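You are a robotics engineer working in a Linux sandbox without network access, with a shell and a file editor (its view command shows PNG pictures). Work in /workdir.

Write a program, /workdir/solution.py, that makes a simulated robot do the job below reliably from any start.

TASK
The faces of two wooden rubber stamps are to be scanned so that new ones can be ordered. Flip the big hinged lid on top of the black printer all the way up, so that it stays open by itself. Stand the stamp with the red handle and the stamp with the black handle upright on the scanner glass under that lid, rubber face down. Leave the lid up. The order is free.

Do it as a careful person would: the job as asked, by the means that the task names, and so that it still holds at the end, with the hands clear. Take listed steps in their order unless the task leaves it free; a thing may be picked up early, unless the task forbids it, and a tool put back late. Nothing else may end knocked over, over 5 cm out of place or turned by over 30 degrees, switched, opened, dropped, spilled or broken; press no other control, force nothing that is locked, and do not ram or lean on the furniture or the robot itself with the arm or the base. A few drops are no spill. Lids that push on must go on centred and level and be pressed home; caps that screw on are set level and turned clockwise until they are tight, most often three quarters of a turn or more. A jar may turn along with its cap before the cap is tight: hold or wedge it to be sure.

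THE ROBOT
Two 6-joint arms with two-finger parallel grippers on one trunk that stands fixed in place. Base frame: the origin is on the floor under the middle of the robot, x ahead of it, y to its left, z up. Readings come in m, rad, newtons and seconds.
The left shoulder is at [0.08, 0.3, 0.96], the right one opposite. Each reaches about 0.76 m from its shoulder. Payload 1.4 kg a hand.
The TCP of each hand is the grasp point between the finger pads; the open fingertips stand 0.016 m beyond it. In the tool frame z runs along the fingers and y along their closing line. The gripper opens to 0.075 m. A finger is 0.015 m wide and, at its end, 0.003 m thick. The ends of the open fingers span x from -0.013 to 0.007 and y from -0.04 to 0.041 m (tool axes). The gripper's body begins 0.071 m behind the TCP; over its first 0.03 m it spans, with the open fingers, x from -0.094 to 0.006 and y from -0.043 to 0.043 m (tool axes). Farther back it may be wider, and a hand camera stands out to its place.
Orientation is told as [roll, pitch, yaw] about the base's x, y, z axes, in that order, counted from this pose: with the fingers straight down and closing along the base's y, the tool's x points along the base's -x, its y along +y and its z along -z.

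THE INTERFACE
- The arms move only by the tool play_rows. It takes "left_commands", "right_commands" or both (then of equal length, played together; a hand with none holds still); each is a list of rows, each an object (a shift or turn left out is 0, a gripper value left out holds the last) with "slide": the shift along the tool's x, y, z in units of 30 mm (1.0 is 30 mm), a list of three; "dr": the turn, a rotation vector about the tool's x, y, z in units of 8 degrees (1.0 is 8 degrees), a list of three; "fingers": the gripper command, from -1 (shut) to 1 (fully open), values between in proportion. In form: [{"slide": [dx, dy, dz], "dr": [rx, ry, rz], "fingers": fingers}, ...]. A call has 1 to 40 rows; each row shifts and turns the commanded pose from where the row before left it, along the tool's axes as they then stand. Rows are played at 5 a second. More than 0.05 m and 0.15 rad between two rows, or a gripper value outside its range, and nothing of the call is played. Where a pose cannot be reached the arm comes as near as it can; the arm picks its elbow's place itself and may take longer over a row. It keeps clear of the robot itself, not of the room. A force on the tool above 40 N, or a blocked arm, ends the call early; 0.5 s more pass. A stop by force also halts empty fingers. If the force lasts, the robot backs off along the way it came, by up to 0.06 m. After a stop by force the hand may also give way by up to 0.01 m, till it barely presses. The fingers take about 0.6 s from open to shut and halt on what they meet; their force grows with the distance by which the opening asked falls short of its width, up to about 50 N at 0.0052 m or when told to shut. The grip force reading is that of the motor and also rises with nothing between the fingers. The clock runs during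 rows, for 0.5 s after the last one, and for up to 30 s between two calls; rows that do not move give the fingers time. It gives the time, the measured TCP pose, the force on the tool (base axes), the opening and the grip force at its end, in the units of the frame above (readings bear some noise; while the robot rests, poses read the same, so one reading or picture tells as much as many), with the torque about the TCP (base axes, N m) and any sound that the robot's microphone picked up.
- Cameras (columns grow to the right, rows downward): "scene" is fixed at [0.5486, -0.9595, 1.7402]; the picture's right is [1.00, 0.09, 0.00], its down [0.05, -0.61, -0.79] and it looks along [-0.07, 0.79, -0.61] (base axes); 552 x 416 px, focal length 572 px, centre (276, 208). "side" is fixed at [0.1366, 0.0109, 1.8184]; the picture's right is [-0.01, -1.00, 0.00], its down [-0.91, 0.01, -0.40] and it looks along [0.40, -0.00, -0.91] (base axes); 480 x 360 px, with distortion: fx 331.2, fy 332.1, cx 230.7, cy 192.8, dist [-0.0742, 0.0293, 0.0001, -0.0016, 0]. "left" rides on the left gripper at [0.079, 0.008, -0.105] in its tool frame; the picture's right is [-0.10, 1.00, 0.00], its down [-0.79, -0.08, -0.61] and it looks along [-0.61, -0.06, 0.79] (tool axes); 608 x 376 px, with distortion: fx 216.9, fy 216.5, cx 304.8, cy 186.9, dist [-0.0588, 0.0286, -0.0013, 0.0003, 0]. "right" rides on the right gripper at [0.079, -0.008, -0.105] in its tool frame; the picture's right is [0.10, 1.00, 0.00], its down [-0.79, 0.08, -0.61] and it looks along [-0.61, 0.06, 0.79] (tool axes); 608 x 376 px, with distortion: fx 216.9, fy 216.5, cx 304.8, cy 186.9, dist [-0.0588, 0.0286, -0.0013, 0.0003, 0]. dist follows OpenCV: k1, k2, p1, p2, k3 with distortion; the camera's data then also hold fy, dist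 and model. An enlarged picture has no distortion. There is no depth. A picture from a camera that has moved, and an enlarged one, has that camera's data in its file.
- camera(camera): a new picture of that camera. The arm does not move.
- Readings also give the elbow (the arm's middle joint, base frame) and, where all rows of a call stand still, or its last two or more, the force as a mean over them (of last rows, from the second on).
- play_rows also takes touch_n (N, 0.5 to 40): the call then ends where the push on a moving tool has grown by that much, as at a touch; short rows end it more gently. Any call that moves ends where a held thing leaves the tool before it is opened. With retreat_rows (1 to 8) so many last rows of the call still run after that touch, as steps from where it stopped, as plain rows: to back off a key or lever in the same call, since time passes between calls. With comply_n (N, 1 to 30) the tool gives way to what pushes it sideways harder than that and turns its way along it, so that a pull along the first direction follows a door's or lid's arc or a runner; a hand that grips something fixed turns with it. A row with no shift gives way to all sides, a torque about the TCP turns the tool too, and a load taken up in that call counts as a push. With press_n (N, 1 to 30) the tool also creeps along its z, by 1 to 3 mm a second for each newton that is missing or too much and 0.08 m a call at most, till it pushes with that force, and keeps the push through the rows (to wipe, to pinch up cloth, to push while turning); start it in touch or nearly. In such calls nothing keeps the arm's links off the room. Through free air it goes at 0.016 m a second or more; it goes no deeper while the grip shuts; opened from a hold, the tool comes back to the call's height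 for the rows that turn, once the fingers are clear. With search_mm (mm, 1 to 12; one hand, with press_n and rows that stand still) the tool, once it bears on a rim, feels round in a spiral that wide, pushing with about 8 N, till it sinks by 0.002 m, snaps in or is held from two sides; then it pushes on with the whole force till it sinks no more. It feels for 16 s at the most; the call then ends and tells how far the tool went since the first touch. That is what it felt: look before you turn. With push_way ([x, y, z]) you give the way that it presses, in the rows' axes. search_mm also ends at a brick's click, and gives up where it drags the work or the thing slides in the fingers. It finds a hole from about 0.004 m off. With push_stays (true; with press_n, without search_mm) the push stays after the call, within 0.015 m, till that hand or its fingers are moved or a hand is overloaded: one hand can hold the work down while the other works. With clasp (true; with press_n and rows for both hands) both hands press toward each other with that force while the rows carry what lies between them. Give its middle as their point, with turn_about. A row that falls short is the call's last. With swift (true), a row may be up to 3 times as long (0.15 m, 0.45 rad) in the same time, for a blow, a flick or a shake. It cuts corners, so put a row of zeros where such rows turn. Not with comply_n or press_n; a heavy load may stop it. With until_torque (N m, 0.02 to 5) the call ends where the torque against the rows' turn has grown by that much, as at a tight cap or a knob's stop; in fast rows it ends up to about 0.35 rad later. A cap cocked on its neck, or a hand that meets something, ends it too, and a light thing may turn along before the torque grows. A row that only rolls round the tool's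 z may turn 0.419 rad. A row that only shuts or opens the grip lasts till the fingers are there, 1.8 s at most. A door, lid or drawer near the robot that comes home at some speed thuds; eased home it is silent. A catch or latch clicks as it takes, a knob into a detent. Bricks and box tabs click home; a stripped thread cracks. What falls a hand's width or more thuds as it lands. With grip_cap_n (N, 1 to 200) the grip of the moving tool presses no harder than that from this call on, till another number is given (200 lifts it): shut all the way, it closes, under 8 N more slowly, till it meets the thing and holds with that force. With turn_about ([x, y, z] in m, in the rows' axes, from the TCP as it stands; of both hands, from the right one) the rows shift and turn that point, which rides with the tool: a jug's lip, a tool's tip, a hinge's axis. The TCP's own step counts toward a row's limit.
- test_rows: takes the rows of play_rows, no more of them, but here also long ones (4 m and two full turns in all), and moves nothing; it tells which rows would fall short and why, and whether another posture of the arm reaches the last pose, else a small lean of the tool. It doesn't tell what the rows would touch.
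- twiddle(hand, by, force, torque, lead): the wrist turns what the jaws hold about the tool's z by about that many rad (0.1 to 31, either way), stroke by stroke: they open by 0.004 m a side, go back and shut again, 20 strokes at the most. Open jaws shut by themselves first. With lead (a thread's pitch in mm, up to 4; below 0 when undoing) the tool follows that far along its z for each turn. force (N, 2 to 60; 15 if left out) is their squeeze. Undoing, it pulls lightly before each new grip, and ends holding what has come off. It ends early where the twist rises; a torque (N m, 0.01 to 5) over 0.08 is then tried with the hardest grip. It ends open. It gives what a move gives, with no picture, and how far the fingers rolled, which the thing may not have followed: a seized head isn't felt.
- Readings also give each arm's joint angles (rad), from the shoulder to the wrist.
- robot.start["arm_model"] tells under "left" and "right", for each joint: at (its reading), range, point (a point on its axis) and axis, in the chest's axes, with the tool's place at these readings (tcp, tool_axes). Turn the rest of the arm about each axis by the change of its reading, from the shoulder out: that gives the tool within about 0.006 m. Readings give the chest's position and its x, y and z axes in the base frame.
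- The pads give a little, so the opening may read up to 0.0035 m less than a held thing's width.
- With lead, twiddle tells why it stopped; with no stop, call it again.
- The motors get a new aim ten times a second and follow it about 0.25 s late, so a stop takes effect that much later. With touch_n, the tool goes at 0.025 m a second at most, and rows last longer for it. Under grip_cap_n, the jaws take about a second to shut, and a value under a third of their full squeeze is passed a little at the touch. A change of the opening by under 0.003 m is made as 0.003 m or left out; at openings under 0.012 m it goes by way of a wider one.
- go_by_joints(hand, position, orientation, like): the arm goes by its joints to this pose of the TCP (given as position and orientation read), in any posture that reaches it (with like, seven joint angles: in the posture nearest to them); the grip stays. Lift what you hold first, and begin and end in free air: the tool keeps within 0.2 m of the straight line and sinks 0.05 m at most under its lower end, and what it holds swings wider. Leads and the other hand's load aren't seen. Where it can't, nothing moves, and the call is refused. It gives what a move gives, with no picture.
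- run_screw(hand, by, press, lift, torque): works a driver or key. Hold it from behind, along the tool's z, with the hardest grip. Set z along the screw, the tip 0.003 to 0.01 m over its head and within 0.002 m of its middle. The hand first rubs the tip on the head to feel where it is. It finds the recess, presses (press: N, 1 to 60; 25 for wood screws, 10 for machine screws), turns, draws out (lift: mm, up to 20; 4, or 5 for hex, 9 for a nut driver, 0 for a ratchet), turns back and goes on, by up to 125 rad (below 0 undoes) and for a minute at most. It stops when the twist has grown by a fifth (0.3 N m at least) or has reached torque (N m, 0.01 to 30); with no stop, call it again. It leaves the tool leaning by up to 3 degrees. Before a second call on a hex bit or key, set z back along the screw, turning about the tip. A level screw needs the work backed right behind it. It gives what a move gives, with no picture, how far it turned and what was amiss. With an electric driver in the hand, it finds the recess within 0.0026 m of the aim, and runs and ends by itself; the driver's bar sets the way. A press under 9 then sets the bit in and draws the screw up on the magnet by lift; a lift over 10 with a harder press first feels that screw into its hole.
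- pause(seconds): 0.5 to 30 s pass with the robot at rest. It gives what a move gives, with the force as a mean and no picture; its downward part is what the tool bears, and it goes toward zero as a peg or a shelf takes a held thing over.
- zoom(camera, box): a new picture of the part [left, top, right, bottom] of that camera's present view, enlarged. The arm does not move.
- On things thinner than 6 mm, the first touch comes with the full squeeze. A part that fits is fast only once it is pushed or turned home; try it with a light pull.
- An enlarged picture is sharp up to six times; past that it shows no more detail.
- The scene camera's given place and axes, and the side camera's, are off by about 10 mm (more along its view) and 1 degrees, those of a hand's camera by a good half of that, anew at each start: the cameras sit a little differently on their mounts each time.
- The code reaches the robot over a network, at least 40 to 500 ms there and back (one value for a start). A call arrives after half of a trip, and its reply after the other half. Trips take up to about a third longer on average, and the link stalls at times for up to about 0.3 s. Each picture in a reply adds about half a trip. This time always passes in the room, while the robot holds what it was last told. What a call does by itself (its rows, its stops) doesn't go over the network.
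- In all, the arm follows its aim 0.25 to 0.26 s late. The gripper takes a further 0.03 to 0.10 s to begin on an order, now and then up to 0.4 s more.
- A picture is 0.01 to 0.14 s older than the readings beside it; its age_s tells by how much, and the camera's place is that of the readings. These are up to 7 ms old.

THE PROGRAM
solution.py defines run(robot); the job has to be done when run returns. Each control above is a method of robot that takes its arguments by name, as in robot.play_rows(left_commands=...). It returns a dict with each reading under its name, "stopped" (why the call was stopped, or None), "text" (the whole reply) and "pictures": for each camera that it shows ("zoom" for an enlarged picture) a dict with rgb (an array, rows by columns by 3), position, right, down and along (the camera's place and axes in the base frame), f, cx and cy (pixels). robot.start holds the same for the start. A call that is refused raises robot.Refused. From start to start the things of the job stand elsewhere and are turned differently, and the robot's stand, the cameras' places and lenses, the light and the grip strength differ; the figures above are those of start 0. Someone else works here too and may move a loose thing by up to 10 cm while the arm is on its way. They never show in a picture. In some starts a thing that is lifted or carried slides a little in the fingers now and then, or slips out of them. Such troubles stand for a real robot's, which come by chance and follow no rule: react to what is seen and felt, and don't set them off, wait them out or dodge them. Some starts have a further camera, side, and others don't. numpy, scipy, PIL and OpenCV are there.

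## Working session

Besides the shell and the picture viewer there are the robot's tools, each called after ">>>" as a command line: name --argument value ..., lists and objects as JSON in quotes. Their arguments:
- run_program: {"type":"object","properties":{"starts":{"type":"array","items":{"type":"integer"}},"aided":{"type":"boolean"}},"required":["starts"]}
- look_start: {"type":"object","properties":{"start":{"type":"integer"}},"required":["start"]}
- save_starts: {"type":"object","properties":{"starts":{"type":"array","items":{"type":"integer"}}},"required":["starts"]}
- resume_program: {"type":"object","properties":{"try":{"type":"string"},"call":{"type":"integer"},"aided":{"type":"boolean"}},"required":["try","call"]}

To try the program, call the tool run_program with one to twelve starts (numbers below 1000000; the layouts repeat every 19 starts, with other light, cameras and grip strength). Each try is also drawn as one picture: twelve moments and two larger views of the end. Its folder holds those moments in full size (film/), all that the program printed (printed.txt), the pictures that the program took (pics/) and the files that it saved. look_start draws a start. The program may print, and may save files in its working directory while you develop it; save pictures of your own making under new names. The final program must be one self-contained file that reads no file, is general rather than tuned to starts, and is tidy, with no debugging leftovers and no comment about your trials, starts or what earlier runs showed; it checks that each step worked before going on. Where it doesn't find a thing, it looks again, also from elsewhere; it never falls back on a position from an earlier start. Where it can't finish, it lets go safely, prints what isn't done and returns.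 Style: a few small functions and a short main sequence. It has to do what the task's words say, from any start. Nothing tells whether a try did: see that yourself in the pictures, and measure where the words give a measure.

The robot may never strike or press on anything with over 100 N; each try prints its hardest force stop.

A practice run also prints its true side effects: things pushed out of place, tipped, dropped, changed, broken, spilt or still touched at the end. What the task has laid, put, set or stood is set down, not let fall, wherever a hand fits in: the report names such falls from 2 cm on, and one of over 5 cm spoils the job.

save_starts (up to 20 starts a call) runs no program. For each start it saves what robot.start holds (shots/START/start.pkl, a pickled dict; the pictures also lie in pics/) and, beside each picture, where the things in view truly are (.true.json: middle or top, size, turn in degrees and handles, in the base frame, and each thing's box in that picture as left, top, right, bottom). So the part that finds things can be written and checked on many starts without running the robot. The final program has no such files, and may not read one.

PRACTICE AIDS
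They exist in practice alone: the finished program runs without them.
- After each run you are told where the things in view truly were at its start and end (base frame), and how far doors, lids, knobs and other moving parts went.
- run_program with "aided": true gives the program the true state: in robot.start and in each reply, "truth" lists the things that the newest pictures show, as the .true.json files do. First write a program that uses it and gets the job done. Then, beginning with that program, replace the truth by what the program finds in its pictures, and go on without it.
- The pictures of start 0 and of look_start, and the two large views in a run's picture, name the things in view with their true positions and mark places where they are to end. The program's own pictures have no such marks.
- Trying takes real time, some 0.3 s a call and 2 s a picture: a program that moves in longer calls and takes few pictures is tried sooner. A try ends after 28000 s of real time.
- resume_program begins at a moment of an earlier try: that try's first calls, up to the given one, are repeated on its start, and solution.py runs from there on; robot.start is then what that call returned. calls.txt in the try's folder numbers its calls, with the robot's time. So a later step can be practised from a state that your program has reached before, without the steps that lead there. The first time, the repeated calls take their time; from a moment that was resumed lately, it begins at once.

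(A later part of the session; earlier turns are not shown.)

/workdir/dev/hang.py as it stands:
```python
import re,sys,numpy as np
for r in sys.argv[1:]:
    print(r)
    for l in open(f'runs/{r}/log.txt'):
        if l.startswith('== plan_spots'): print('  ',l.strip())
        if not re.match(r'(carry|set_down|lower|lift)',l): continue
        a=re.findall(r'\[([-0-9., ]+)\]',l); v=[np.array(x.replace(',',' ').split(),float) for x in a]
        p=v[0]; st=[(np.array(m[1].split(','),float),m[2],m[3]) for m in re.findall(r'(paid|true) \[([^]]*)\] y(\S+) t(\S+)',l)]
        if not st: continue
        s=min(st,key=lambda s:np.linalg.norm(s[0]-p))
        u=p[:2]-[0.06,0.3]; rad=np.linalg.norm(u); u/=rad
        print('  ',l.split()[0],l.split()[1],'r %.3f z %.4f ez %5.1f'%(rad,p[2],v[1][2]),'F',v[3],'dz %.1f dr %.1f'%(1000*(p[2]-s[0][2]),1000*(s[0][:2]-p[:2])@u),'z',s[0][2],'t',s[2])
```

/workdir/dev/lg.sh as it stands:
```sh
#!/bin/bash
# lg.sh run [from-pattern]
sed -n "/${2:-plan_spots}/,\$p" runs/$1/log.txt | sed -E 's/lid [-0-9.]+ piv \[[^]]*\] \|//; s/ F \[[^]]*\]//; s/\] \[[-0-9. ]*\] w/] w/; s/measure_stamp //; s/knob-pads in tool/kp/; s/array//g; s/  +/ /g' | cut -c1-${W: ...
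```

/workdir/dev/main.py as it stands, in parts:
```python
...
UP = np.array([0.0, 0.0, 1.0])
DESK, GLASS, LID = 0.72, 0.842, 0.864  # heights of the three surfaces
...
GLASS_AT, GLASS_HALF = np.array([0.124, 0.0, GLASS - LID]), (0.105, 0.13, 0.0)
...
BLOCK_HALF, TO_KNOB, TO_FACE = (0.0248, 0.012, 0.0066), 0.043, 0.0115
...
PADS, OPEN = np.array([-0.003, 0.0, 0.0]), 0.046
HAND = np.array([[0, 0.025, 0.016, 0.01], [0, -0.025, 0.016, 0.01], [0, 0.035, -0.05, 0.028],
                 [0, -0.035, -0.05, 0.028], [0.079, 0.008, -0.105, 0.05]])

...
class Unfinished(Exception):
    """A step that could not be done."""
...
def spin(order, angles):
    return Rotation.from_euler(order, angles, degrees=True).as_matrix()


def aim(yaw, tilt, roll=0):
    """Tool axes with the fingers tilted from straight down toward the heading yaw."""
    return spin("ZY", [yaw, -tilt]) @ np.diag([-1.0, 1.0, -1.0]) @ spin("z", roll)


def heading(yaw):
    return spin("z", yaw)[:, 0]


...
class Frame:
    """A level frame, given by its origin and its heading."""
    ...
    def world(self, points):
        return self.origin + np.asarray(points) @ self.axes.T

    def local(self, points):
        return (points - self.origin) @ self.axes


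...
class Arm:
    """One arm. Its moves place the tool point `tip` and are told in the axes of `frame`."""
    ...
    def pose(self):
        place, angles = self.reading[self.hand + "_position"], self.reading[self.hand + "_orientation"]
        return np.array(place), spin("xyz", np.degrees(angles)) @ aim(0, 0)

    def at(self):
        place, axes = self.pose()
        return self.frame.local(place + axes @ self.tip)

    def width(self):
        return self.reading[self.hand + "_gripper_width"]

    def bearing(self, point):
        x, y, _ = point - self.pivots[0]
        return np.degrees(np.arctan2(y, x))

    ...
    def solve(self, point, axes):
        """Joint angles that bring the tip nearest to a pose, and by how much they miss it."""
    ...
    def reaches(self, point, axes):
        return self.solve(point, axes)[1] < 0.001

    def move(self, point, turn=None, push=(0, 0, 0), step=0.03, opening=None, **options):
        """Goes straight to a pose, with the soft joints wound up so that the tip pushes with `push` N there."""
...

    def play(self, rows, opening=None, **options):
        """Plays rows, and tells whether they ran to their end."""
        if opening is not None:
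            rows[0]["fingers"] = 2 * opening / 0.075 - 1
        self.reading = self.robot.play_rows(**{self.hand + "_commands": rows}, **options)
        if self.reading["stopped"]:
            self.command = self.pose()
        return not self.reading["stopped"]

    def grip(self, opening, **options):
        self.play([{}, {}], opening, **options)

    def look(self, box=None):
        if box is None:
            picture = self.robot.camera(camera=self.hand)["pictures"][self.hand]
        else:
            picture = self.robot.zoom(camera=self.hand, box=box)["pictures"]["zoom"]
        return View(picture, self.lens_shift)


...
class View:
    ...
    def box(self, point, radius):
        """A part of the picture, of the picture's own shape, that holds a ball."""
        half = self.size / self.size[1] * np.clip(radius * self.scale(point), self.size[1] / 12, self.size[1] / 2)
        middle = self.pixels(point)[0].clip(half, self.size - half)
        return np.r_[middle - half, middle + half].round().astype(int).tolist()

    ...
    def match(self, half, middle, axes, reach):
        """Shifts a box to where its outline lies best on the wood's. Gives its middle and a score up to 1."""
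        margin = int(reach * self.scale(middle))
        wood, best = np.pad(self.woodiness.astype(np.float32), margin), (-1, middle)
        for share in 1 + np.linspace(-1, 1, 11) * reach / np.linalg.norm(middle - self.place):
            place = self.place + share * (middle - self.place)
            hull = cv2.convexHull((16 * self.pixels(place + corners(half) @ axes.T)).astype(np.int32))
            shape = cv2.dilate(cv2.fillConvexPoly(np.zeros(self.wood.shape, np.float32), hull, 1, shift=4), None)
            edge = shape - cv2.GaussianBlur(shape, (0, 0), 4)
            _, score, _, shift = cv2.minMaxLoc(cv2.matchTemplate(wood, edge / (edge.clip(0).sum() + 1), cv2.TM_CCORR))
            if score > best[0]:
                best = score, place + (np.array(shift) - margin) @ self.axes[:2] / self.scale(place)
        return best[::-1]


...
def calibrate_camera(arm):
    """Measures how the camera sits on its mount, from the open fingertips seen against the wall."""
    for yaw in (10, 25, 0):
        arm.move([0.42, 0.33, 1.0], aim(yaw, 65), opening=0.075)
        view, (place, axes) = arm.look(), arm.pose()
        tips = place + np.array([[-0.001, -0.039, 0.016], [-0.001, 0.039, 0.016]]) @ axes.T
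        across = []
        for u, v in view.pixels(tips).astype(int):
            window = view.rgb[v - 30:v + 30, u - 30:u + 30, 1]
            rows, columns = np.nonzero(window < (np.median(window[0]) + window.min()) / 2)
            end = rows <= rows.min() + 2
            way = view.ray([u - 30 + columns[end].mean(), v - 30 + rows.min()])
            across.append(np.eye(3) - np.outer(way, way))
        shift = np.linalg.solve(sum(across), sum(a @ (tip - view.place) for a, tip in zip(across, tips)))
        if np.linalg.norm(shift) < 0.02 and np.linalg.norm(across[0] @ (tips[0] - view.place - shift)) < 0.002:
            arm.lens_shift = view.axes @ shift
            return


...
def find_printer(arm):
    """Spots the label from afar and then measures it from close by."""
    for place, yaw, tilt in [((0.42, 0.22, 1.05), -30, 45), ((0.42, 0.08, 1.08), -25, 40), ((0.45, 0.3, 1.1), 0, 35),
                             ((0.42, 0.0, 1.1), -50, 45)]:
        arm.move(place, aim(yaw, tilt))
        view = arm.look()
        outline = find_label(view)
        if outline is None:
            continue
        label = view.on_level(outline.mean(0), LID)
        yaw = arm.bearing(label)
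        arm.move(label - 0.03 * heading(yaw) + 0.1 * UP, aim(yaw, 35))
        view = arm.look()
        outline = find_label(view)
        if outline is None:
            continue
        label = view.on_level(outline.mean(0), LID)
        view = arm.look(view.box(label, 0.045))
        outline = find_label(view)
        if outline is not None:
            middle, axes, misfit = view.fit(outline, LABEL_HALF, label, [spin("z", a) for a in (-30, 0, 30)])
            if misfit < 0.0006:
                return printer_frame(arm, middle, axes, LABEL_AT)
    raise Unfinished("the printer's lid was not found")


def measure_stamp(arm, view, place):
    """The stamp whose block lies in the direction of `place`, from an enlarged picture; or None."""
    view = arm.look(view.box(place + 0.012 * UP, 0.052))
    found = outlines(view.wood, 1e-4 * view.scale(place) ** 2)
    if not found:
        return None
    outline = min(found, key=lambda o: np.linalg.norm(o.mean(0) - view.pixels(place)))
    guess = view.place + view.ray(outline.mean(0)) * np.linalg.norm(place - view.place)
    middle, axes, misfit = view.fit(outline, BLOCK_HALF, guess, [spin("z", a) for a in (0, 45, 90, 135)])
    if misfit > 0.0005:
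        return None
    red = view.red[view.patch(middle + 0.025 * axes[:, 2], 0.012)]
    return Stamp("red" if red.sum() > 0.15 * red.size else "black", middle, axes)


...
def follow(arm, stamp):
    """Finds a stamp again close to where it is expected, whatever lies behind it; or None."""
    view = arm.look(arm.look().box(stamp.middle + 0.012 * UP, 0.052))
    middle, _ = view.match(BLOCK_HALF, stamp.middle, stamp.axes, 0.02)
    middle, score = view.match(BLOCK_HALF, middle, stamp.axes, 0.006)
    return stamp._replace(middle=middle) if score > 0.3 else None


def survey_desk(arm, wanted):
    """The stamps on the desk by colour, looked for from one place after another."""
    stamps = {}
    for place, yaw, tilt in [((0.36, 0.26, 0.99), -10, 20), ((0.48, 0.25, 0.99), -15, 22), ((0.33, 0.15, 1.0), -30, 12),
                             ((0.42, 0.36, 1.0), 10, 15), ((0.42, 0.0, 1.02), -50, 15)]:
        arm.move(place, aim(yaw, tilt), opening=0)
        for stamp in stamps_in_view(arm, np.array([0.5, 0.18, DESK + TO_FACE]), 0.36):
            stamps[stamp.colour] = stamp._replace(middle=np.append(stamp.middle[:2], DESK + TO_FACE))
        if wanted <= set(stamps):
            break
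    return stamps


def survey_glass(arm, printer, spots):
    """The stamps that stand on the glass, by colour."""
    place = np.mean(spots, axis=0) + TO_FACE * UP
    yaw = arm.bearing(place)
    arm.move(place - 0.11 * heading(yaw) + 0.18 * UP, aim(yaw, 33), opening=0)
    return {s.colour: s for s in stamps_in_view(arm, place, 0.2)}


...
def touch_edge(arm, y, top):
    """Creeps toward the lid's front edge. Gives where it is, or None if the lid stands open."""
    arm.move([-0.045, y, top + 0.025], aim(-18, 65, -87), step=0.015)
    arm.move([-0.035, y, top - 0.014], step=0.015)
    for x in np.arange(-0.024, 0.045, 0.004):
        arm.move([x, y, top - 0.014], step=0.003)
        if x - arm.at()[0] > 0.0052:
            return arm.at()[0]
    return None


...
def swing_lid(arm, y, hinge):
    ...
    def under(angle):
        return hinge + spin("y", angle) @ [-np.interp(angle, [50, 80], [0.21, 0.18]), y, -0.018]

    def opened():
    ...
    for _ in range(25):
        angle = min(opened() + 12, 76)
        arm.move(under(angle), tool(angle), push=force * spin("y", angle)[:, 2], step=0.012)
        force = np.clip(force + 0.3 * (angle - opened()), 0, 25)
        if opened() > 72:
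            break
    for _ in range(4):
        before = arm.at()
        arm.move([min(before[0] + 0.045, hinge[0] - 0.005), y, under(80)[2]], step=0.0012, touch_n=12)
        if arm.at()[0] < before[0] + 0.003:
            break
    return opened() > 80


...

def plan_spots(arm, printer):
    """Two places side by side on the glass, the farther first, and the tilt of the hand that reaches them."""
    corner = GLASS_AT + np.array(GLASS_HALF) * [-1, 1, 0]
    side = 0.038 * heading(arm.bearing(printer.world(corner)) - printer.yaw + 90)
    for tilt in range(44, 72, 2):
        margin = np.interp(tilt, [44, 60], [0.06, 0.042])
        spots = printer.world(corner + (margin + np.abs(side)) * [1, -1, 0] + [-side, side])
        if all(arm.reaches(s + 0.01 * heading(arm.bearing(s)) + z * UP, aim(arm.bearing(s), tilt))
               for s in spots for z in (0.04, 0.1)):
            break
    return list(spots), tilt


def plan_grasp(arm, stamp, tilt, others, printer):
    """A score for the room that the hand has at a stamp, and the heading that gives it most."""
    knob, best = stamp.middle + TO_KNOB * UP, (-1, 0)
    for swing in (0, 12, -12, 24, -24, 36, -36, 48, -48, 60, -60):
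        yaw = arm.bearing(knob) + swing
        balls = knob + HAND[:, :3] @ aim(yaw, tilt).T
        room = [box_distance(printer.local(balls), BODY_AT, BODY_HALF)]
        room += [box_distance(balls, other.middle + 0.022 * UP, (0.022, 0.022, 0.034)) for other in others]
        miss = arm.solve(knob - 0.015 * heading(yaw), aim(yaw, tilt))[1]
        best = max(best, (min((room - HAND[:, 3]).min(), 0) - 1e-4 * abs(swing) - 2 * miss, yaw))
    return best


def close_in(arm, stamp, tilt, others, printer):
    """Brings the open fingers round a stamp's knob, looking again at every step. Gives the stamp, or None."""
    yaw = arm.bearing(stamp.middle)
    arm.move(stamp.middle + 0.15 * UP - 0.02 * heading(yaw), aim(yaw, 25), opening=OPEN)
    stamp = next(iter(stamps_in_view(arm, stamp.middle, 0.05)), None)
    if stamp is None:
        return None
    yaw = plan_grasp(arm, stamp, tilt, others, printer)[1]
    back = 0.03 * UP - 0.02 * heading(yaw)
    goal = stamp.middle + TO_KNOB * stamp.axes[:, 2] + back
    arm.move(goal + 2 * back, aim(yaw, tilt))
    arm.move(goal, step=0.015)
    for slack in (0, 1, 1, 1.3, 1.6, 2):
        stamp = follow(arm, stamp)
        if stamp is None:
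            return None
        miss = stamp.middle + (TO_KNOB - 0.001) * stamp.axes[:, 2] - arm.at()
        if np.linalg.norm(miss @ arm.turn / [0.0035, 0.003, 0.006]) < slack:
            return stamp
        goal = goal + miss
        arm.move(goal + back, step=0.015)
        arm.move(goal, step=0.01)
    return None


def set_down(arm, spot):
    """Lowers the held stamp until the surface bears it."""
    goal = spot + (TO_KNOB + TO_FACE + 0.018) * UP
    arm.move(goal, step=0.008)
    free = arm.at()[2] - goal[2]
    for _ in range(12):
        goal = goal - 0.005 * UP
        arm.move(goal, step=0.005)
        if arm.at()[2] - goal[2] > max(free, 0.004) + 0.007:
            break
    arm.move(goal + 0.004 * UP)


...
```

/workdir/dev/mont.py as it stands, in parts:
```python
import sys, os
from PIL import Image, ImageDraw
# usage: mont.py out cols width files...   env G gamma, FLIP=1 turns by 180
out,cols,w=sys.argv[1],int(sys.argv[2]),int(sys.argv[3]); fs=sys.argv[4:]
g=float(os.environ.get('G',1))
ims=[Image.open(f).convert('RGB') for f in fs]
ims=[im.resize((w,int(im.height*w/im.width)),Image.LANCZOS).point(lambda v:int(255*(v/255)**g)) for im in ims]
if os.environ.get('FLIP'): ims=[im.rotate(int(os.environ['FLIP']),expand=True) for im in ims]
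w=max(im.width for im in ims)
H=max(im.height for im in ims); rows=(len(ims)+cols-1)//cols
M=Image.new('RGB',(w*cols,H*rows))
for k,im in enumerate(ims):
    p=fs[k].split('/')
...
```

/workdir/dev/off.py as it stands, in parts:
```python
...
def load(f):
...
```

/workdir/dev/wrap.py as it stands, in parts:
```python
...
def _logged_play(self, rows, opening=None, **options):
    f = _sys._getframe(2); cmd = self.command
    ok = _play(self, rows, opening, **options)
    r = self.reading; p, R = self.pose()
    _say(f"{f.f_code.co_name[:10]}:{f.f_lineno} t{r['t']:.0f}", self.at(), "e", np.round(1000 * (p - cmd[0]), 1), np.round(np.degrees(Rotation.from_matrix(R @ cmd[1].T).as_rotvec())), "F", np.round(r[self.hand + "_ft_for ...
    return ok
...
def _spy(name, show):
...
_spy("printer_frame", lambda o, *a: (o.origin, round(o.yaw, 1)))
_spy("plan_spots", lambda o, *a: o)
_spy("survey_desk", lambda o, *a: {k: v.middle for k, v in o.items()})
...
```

View /tmp/m.png

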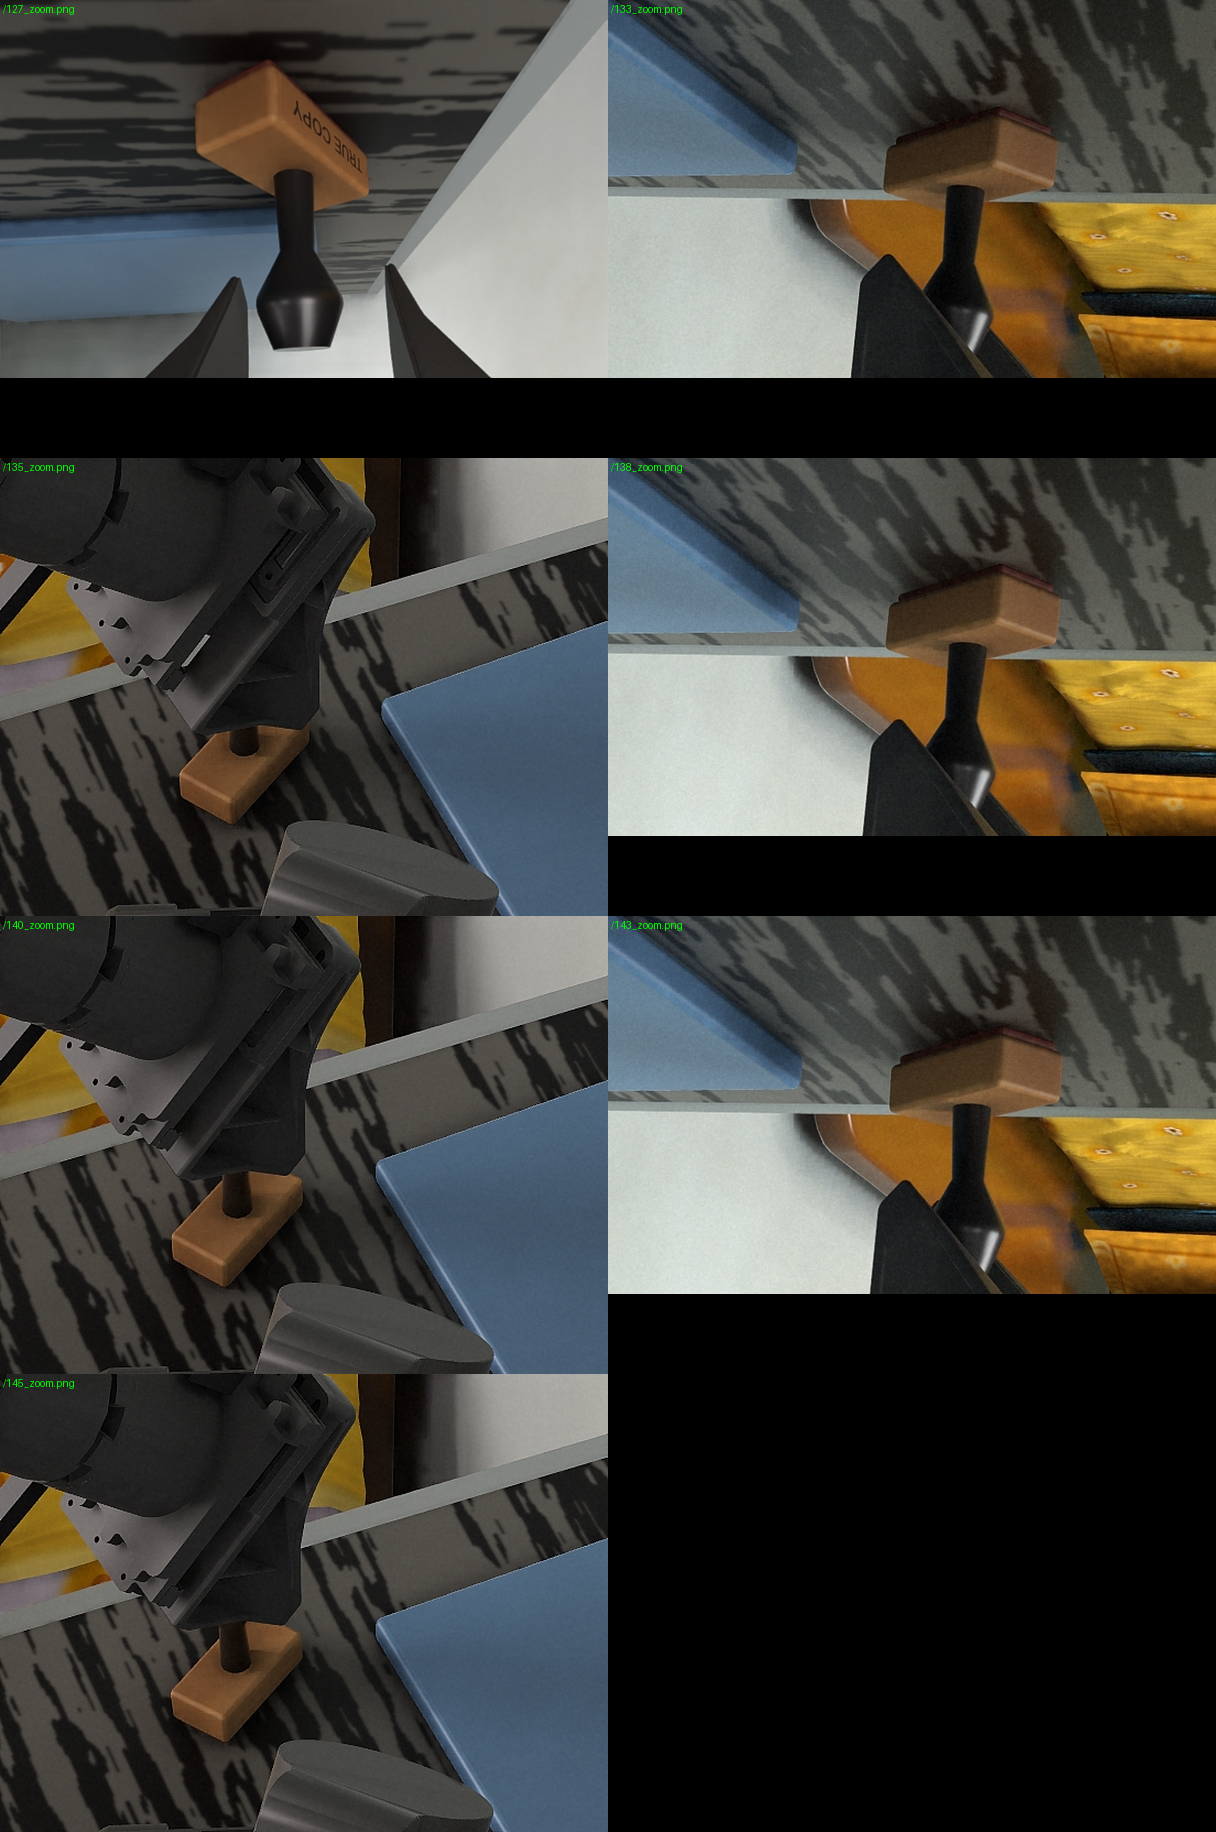

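```bash
cd /workdir && grep -H "== calibrate" runs/02[01]*/log.txt; grep -n "0.039\|0.016" dev/vis0.py dev/vis1.py dev/cap*.py dev/hook.py | head; ls runs/021_start12/pics | head -12
```

```text
runs/020_start0/log.txt:== calibrate_camera [ 2.1  5.  -5.9]
runs/020_start2/log.txt:== calibrate_camera [ 2.5  5.2 -1.2]
runs/021_start0/log.txt:== calibrate_camera [ 2.1  5.  -5.9]
runs/021_start1/log.txt:== calibrate_camera [0.7 3.8 2.8]
runs/021_start12/log.txt:== calibrate_camera [ 7.1  7.  14.1]
runs/021_start3/log.txt:== calibrate_camera [ 5.   6.3 -8. ]
runs/021_start36/log.txt:== calibrate_camera [ 0.3  0.4 -2.9]
dev/cap.py:4:tip=np.array([-0.003,-0.0315,0.016])
dev/cap2.py:4:tip=np.array([-0.003,0.03,0.016])
dev/hook.py:7:    A.tip = tip = np.array([-0.003, w / 2, 0.016])
000_left.json
000_left.png
000_right.json
000_right.png
000_scene.json
000_scene.png
000_side.json
000_side.png
002_left.json
002_left.png
005_left.json
005_left.png
```

```bash
cd /workdir && cat > /tmp/exp.py <<'E'

np.set_printoptions(precision=4, suppress=True, linewidth=220)
def run(robot):
    a, b = Arm(robot, "left"), Arm(robot, "right")
    a.move([0.52, 0.22, 0.85], aim(0, 64), opening=0.0)
    b.move([0.36, -0.1, 0.95], aim(50, 50))
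    b.move([0.43, 0.08, 0.87], aim(85, 53))
    print(a.at(), b.at(), b.pose()[1].round(2))
    v = b.look(); b.look(v.box(a.at() - [0.06, 0, 0], 0.07)); b.look(v.box(a.at() - [0.125, 0, 0.02], 0.03))
    for tilt in (72, 55):
        a.move([0.52, 0.22, 0.82], aim(0, tilt))
        for z in np.arange(0.80, 0.72, -0.006):
            a.move([0.52, 0.22, z], step=0.004)
            p, R = a.pose()
            print(tilt, round(z, 3), "pads", a.at().round(4), "lens", (p + R @ [0.079, 0.008, -0.105]).round(4), "tip", (p + R @ [0.007, 0, 0.016]).round(4), np.round(a.reading["left_ft_force"]))
            if a.at()[2] > z + 0.02: break
        v = b.look(); b.look(v.box(a.at() - [0.06, 0, 0], 0.07))
    a.move([0.52, 0.22, 0.85], aim(0, 64))
E
cat dev/main.py /tmp/exp.py > solution.py
```

```text
(no output)
```

>>> run_program --starts '[12]' --aided true

```text
start 12: the program ran to its end; ended at 49 s after 35 calls; force stops 1, the hardest at 44 N; side effects: printer lid was not taken as far as it goes; picture: runs/024_start12/film.png
truly, at the start (base frame, m): scanner lid middle [0.614, -0.07, 0.855], turned to -0.0 degrees (shut 0.0, open 88.0); paid stamp middle [0.348, 0.164, 0.754], turned -153.0 degrees; scanner glass top [0.613, -0.07, 0.842], turned -90.0 degrees; true copy stamp middle [0.504, 0.362, 0.754], turned -147.0 degrees; printer power key middle [0.511, -0.254, 0.864], slid to -0.0 (shut 0.0, open 0.002); printer copy key middle [0.537, -0.254, 0.864], slid to -0.0 (shut 0.0, open 0.002); printer test page key middle [0.563, -0.254, 0.864], slid to -0.0 (shut 0.0, open 0.002); handwritten note middle [0.495, -0.404, 0.75], its own corners [[0.402, -0.452, 0.75], [0.576, -0.471, 0.75], [0.588, -0.356, 0.75], [0.414, -0.338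, 0.75]], 100% lying open; printer head cleaning key middle [0.589, -0.254, 0.864], slid to -0.0 (shut 0.0, open 0.002); printer output flap middle [0.485, -0.102, 0.787], turned to 0.0 degrees (shut 0.0, open 88.0); paper slip middle [0.374, -0.095, 0.72], its own corners [[0.365, -0.145, 0.72], [0.424, -0.08, 0.72], [0.384, -0.044, 0.72], [0.325, -0.109, 0.72]], 100% lying open; power strip switch middle [0.617, -0.431, 0.783], turned to 12.0 degrees (shut -12.0, open 12.0); usb lead middle [0.494, -0.543, 0.768]; paper cassette middle [0.559, -0.102, 0.734], slid to 0.0 (shut 0.0, open 0.165); printer plug middle [0.661, -0.421, 0.784], turned 12.0 degrees; wad of copy paper middle [0.573, -0.102, 0.733], turned -90.0 degrees
truly, at the end (base frame, m): scanner lid middle [0.614, -0.07, 0.855], turned to -0.0 degrees (shut 0.0, open 88.0); paid stamp middle [0.348, 0.164, 0.754], turned -153.0 degrees; scanner glass top [0.613, -0.07, 0.842], turned -90.0 degrees; true copy stamp middle [0.504, 0.362, 0.754], turned -147.0 degrees; printer output flap middle [0.485, -0.102, 0.787], turned to 0.0 degrees (shut 0.0, open 88.0); document folder middle [0.67, 0.24, 0.726], turned 3.0 degrees; paper slip middle [0.374, -0.095, 0.72], its own corners [[0.365, -0.145, 0.72], [0.424, -0.08, 0.72], [0.384, -0.044, 0.72], [0.325, -0.109, 0.72]], 100% lying open; paper cassette middle [0.559, -0.102, 0.734], slid to 0.0 (shut 0.0, open 0.165); wad of copy paper middle [0.573, -0.102, 0.733], turned -90.0 degrees; printer middle [0.631, -0.102, 0.794], turned -90.0 degrees; printer power key middle [0.511, -0.254, 0.864], slid to -0.0 (shut 0.0, open 0.002); printer copy key middle [0.537, -0.254, 0.864], slid to -0.0 (shut 0.0, open 0.002); printer test page key middle [0.563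, -0.254, 0.864], slid to -0.0 (shut 0.0, open 0.002); printer head cleaning key middle [0.589, -0.254, 0.864], slid to -0.0 (shut 0.0, open 0.002); ink port flap middle [0.741, -0.252, 0.871], turned to -0.0 degrees (shut 0.0, open 100.0)
truly, parts that move: scanner lid turns from 0 (shut) to 88 (open) degrees: -0 at the start, -0 to -0 on the way, -0 at the end; printer power key slides from 0 (shut) to 2 (open) mm: -0 at the start, -0 to -0 on the way, -0 at the end; printer copy key slides from 0 (shut) to 2 (open) mm: -0 at the start, -0 to -0 on the way, -0 at the end; printer test page key slides from 0 (shut) to 2 (open) mm: -0 at the start, -0 to -0 on the way, -0 at the end; printer head cleaning key slides from 0 (shut) to 2 (open) mm: -0 at the start, -0 to -0 on the way, -0 at the end; printer output flap turns from 0 (shut) to 88 (open) degrees: 0 at the start, 0 to 0 on the way, 0 at the end; power strip switch turns from -12 (shut) to 12 (open) degrees: 12 at the start, 12 to 12 on the way, 12 at the end; paper cassette slides from 0 (shut) to 165 (open) mm: 0 at the start, 0 to 0 on the way, 0 at the end
[0.522  0.2197 0.8526] [0.4305 0.0763 0.8755] [[-0.06 -0.99  0.08]
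 [-0.6   0.1   0.8 ]
 [-0.8  -0.01 -0.6 ]]
72 0.8 pads [0.519  0.2205 0.8009] lens [0.3938 0.2283 0.7552] tip [0.5312 0.2204 0.7864] [-2.  1.  4.]
72 0.794 pads [0.5188 0.2201 0.7943] lens [0.3935 0.228  0.7492] tip [0.5309 0.22   0.7799] [-2.  1.  3.]
72 0.788 pads [0.5181 0.2197 0.789 ] lens [0.3928 0.2276 0.7439] tip [0.5302 0.2196 0.7746] [-2.  1.  3.]
72 0.782 pads [0.5189 0.2197 0.7826] lens [0.3937 0.2276 0.7372] tip [0.531  0.2196 0.7681] [-2.  1.  5.]
72 0.776 pads [0.5187 0.2198 0.7799] lens [0.3935 0.228  0.7345] tip [0.5308 0.2197 0.7654] [-4.  2.  9.]
72 0.77 pads [0.5187 0.22   0.7802] lens [0.3935 0.228  0.7348] tip [0.5308 0.2199 0.7657] [-1.  0.  0.]
72 0.764 pads [0.5185 0.2202 0.7798] lens [0.3932 0.2286 0.7348] tip [0.5306 0.2202 0.7654] [-1. -0.  1.]
72 0.758 pads [0.5177 0.2191 0.7795] lens [0.3924 0.2288 0.7348] tip [0.5298 0.2191 0.765 ] [ 0. -0.  2.]
55 0.8 pads [0.5198 0.2199 0.8022] lens [0.3868 0.2279 0.7943] tip [0.5273 0.2199 0.7849] [-3.  1.  4.]
55 0.794 pads [0.5205 0.2205 0.7969] lens [0.3875 0.2282 0.7887] tip [0.528  0.2205 0.7796] [-1. -1.  3.]
55 0.788 pads [0.5203 0.2207 0.7897] lens [0.3873 0.2286 0.7818] tip [0.5278 0.2207 0.7724] [-1. -0.  2.]
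55 0.782 pads [0.52   0.2206 0.7835] lens [0.387  0.2285 0.7756] tip [0.5275 0.2206 0.7662] [-0. -0.  2.]
55 0.776 pads [0.5196 0.2203 0.7778] lens [0.3866 0.2283 0.7701] tip [0.5271 0.2203 0.7604] [-0.  1.  2.]
55 0.77 pads [0.5195 0.2205 0.7719] lens [0.3865 0.2282 0.7642] tip [0.527  0.2205 0.7545] [-2.  0.  4.]
55 0.764 pads [0.5187 0.2206 0.7659] lens [0.3857 0.2283 0.7582] tip [0.5262 0.2206 0.7485] [-1. -0.  2.]
55 0.758 pads [0.5183 0.2209 0.758 ] lens [0.3853 0.2288 0.7507] tip [0.5257 0.2209 0.7406] [-3. -0.  2.]
55 0.752 pads [0.5178 0.2209 0.7521] lens [0.3848 0.2287 0.7451] tip [0.5252 0.2209 0.7347] [-3.  0.  2.]
55 0.746 pads [0.5178 0.2207 0.7467] lens [0.3848 0.2287 0.7394] tip [0.5252 0.2207 0.7293] [-3.  1.  2.]
55 0.74 pads [0.5182 0.2203 0.7404] lens [0.3852 0.2281 0.7331] tip [0.5256 0.2203 0.723 ] [-2.  1.  3.]
55 0.734 pads [0.5192 0.2204 0.735 ] lens [0.3862 0.2283 0.7271] tip [0.5267 0.2204 0.7177] [-3.  0.  5.]
55 0.728 pads [0.5193 0.2205 0.7347] lens [0.3863 0.2284 0.7268] tip [0.5268 0.2205 0.7174] [-5.  1. 11.]
55 0.722 pads [0.5193 0.2203 0.7353] lens [0.3863 0.2281 0.7277] tip [0.5268 0.2203 0.7179] [-1. -0.  0.]
```

```bash
cd /workdir/runs/024_start12/pics; Z=$(ls *zoom.png); R=$(ls *_right.png | tail -2); FLIP=180 python3 ../../../dev/mont.py /tmp/m.png 2 608 $Z $R; cat ../calls.txt | grep -v "play_rows$" | head -20
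```

```text
4 8.4 s camera
5 8.9 s zoom
6 9.5 s zoom
16 24.6 s camera
17 25.2 s zoom
33 46.0 s camera
34 46.5 s zoom
```

View /tmp/m.png

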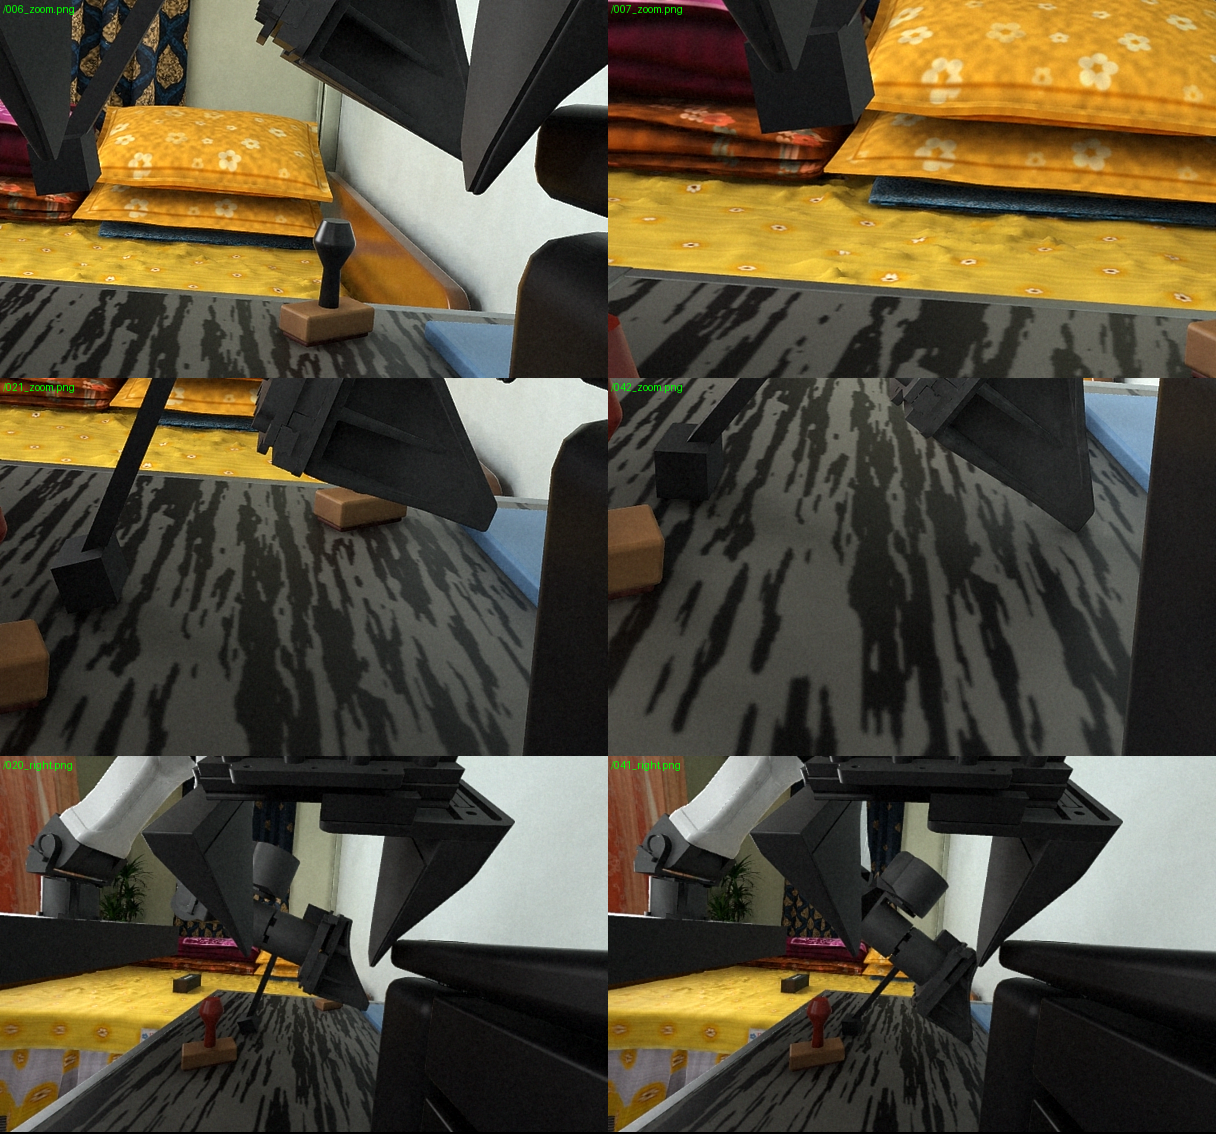

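```bash
cd /workdir && cp dev/main.py dev/main_v1.py && python3 - <<'E'
s=open('dev/main.py').read()
def rep(a,b,n=1):
    global s
    assert s.count(a)>=1,a
    s=s.replace(a,b)
rep("[0.079, 0.008, -0.105, 0.05]])","[0.085, 0.008, -0.113, 0.04]])")
rep('''        return self.solve(point, axes)[1] < 0.001
''','''        """Whether the arm gets there with its elbow well bent; a stretched arm does not hold still."""
        joints, miss = self.solve(point, axes)
        return miss < 0.001 and joints[2] > np.radians(50)
''')
rep("[[-0.001, -0.039, 0.016], [-0.001, 0.039, 0.016]]","[[0.005, -0.039, 0.016], [0.005, 0.039, 0.016]]")
rep("cv2.GaussianBlur(shape, (0, 0), 4)","cv2.GaussianBlur(shape, (0, 0), margin / 6.5)")
rep('''    view = arm.look(arm.look().box(stamp.middle + 0.012 * UP, 0.052))
    middle, _ = view.match(BLOCK_HALF, stamp.middle, stamp.axes, 0.02)
    middle, score = view.match(BLOCK_HALF, middle, stamp.axes, 0.006)
''','''    view = arm.look(arm.look().box(stamp.middle + 0.012 * UP, 0.052))
    middle, _ = view.match(BLOCK_HALF, stamp.middle, stamp.axes, 0.028)
    middle, score = view.match(BLOCK_HALF, middle, stamp.axes, 0.009)
''')
rep('''    def play(self, rows''','''    def stand_by(self, point, yaw, tilt, opening=None):
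        """Goes to a pose in free air, drawn back toward the shoulder as far as the arm needs."""
        places = [point - back * heading(self.bearing(point)) for back in np.arange(0, 0.2, 0.015)]
        self.move(next((p for p in places if self.reaches(p, aim(yaw, tilt))), point), aim(yaw, tilt), opening=opening)

    def play(self, rows''')
rep("        arm.move(place, aim(yaw, tilt))\n","        arm.stand_by(place, yaw, tilt)\n")
rep("arm.move(label - 0.03 * heading(yaw) + 0.1 * UP, aim(yaw, 35))","arm.stand_by(label - 0.03 * heading(yaw) + 0.1 * UP, yaw, 38)")
rep("        arm.move(place, aim(yaw, tilt), opening=0)\n","        arm.stand_by(place, yaw, tilt, opening=0)\n")
rep("arm.move(place - 0.11 * heading(yaw) + 0.18 * UP, aim(yaw, 33), opening=0)","arm.stand_by(place - 0.11 * heading(yaw) + 0.18 * UP, yaw, 40, opening=0)")
rep("arm.move(stamp.middle + 0.15 * UP - 0.02 * heading(yaw), aim(yaw, 25), opening=OPEN)","arm.stand_by(stamp.middle + 0.15 * UP - 0.02 * heading(yaw), yaw, 25, opening=OPEN)")
rep("    if misfit > 0.0005:\n        return None\n    red","    if misfit > 0.0004 or axes[2, 2] < 0.97:\n        return None\n    red")
rep('''    arm.move([-0.045, y, top + 0.025], aim(-18, 65, -87), step=0.015)
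    arm.move([-0.035, y, top - 0.014], step=0.015)
    for x in np.arange(-0.024, 0.045, 0.004):''','''    arm.move([-0.055, y, top + 0.025], aim(-18, 65, -87), step=0.015)
    arm.move([-0.046, y, top - 0.014], step=0.015)
    for x in np.arange(-0.036, 0.045, 0.004):''')
rep('''        return hinge + spin("y", angle) @ [-np.interp(angle, [50, 80], [0.21, 0.18]), y, -0.018]
''','''        late = np.clip((angle - 45) / 30, 0, 1)
        return hinge + spin("y", angle) @ [-0.21 + 0.035 * late, y - 0.025 * late, -0.018]
''')
rep('''        arm.move([min(before[0] + 0.045, hinge[0] - 0.005), y, under(80)[2]], step=0.0012, touch_n=12)
        if arm.at()[0] < before[0] + 0.003:
            break
''','''        arm.move([min(before[0] + 0.045, hinge[0] - 0.005), *under(80)[1:]], step=0.0012, touch_n=12)
        if arm.at()[0] < before[0] + 0.003:
            break
    arm.move(arm.at(), push=(force + 4, 0, 0), step=0.002)
''')
a=s.index("def plan_spots"); b=s.index("def plan_grasp")
s=s[:a]+'''def plan_spot(arm, printer, taken):
    """A free place on the glass, and the least tilt of the hand that reaches it."""
    for tilt in range(46, 72, 2):
        x, y, _ = np.array(GLASS_HALF) - np.interp(tilt, [46, 62], [0.06, 0.042])
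        spots = printer.world([GLASS_AT + [dx, dy, 0] for dx in np.arange(0.004 - x, x, 0.004)
                               for dy in np.arange(y - (0 if taken else 0.058), -y, -0.004)])
        way = heading(arm.bearing(printer.world(GLASS_AT + [-x, y, 0])))
        for other in taken:
            ahead, aside = (spots - other) @ way, (spots - other) @ np.cross(UP, way)
            spots = spots[np.hypot(ahead.clip(None, 0), aside) > 0.069]
        spot = spots[np.argmin(spots @ way)]
        if arm.reaches(spot + 0.08 * UP, aim(arm.bearing(spot), tilt)):
            break
    return spot, tilt


'''+s[b:]
a=s.index("def set_down"); b=s.index("def run(")
s=s[:a]+'''def set_down(arm, goal):
    """Lowers the held stamp, from a little over `goal`, until the surface bears it."""
    goal = goal + 0.018 * UP
    arm.move(goal, step=0.005)
    free = np.clip(arm.at()[2] - goal[2], 0.003, 0.007)
    for _ in range(12):
        goal = goal - 0.004 * UP
        arm.move(goal, step=0.004)
        if arm.at()[2] - goal[2] > free + 0.006:
            break


def carry(arm, stamp, spot, tilt):
    """Takes the stamp between the fingers to a spot on the glass and stands it there."""
    arm.grip(0.03)
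    arm.grip(0, grip_cap_n=25)
    yaw, start, axes = arm.bearing(spot), arm.at(), arm.pose()[1]
    goal = spot + (start[2] - DESK + 0.003) * UP
    rise = np.append((start - 0.02 * heading(arm.bearing(start)))[:2], goal[2] + 0.045)
    for point, turn in [(start + 0.03 * UP, None), (rise, None), (goal - 0.11 * heading(yaw) + 0.04 * UP, aim(yaw, tilt)),
                        (goal - 0.035 * heading(yaw) + 0.035 * UP, None)]:
        if arm.width() < 0.006:
            return False
        arm.move(point, turn, step=0.015)
        change = arm.pose()[1] @ axes.T
        follow(arm, stamp._replace(middle=arm.at() + change @ (stamp.middle - start), axes=change @ stamp.axes))
    if arm.width() > 0.006:
        set_down(arm, goal)
    return arm.width() > 0.006


def withdraw(arm):
    """Opens the fingers and takes the hand up and away."""
    back = heading(arm.bearing(arm.at()))
    arm.grip(OPEN)
    arm.move(arm.at() + 0.045 * UP - 0.035 * back, step=0.008)
    arm.move(np.append(arm.at()[:2], 1.0) - 0.04 * back)


def place_stamps(arm, printer):
    placed, taken = {}, {}
    for _ in range(6):
        stamps = survey_desk(arm, {"red", "black"} - set(placed))
        if not stamps:
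            break
        taken = {c: p for c, p in taken.items() if c not in stamps}
        spot, tilt = plan_spot(arm, printer, list(taken.values()))
        others = {c: [s for s in stamps.values() if s.colour != c] for c in stamps}
        colour = max(stamps, key=lambda c: plan_grasp(arm, stamps[c], min(tilt, 63), others[c], printer))
        stamp = close_in(arm, stamps[colour], min(tilt, 63), others[colour], printer)
        if stamp and carry(arm, stamp, spot, tilt):
            taken[colour] = spot
        withdraw(arm)
        if stamp:
            placed = survey_glass(arm, printer, [spot])
        if len(placed) == 2:
            return
    raise Unfinished("not on the glass: the stamp with the " + " and the ".join({"red", "black"} - set(placed)) + " handle")


'''+s[b:]
open('dev/main.py','w').write(s)
w=open('dev/wrap.py').read()
w=w.replace('_spy("plan_spots"','_spy("plan_spot"').replace('"w", self.width(),','"w", self.width(), "el%.0f" % np.degrees(r[self.hand + "_joint angles"][3]),')
open('dev/wrap.py','w').write(w)
E
sed -i 's/plan_spots/plan_spot/' dev/lg.sh dev/hang.py
python3 - <<'E'
import os; os.chdir('/workdir')
exec(open('dev/off.py').read())
import time
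s=pickle.load(open('shots/17/start.pkl','rb'))
class R: start=s
L=Arm(R,'left')
for cx,cy in [(0.614,-0.07),(0.614,-0.02),(0.664,-0.12),(0.664,-0.07),(0.714,-0.12),(0.714,-0.07),(0.714,-0.02)]:
    P=Frame([cx-0.125,cy,LID],0); t0=time.time()
    s1,t1=plan_spot(L,P,[]); s2,t2=plan_spot(L,P,[s1])
    print((cx,cy),P.local(s1)-GLASS_AT,t1,P.local(s2)-GLASS_AT,t2,[round(np.degrees(L.solve(p+0.08*UP,aim(L.bearing(p),t))[0][2])) for p,t in ((s1,t1),(s2,t2))],round(time.time()-t0,2))
E
cat dev/main.py dev/wrap.py > solution.py
```

```text
(0.614, -0.07) [-0.041  0.012  0.   ] 46 [-0.001  0.07   0.   ] 46 [53, 50] 0.01
(0.614, -0.02) [-0.041  0.012  0.   ] 46 [-0.001  0.07   0.   ] 46 [67, 63] 0.0
(0.664, -0.12) [-0.0545  0.0255  0.    ] 58 [-0.0207  0.0858  0.    ] 60 [51, 58] 0.14
(0.664, -0.07) [-0.05   0.021  0.   ] 54 [-0.01   0.079  0.   ] 54 [55, 51] 0.06
(0.714, -0.12) [-0.059  0.03   0.   ] 70 [-0.019  0.088  0.   ] 70 [53, 50] 0.28
(0.714, -0.07) [-0.059  0.03   0.   ] 62 [-0.019  0.088  0.   ] 64 [54, 53] 0.19
(0.714, -0.02) [-0.0545  0.0255  0.    ] 58 [-0.0167  0.0858  0.    ] 60 [56, 54] 0.14
```

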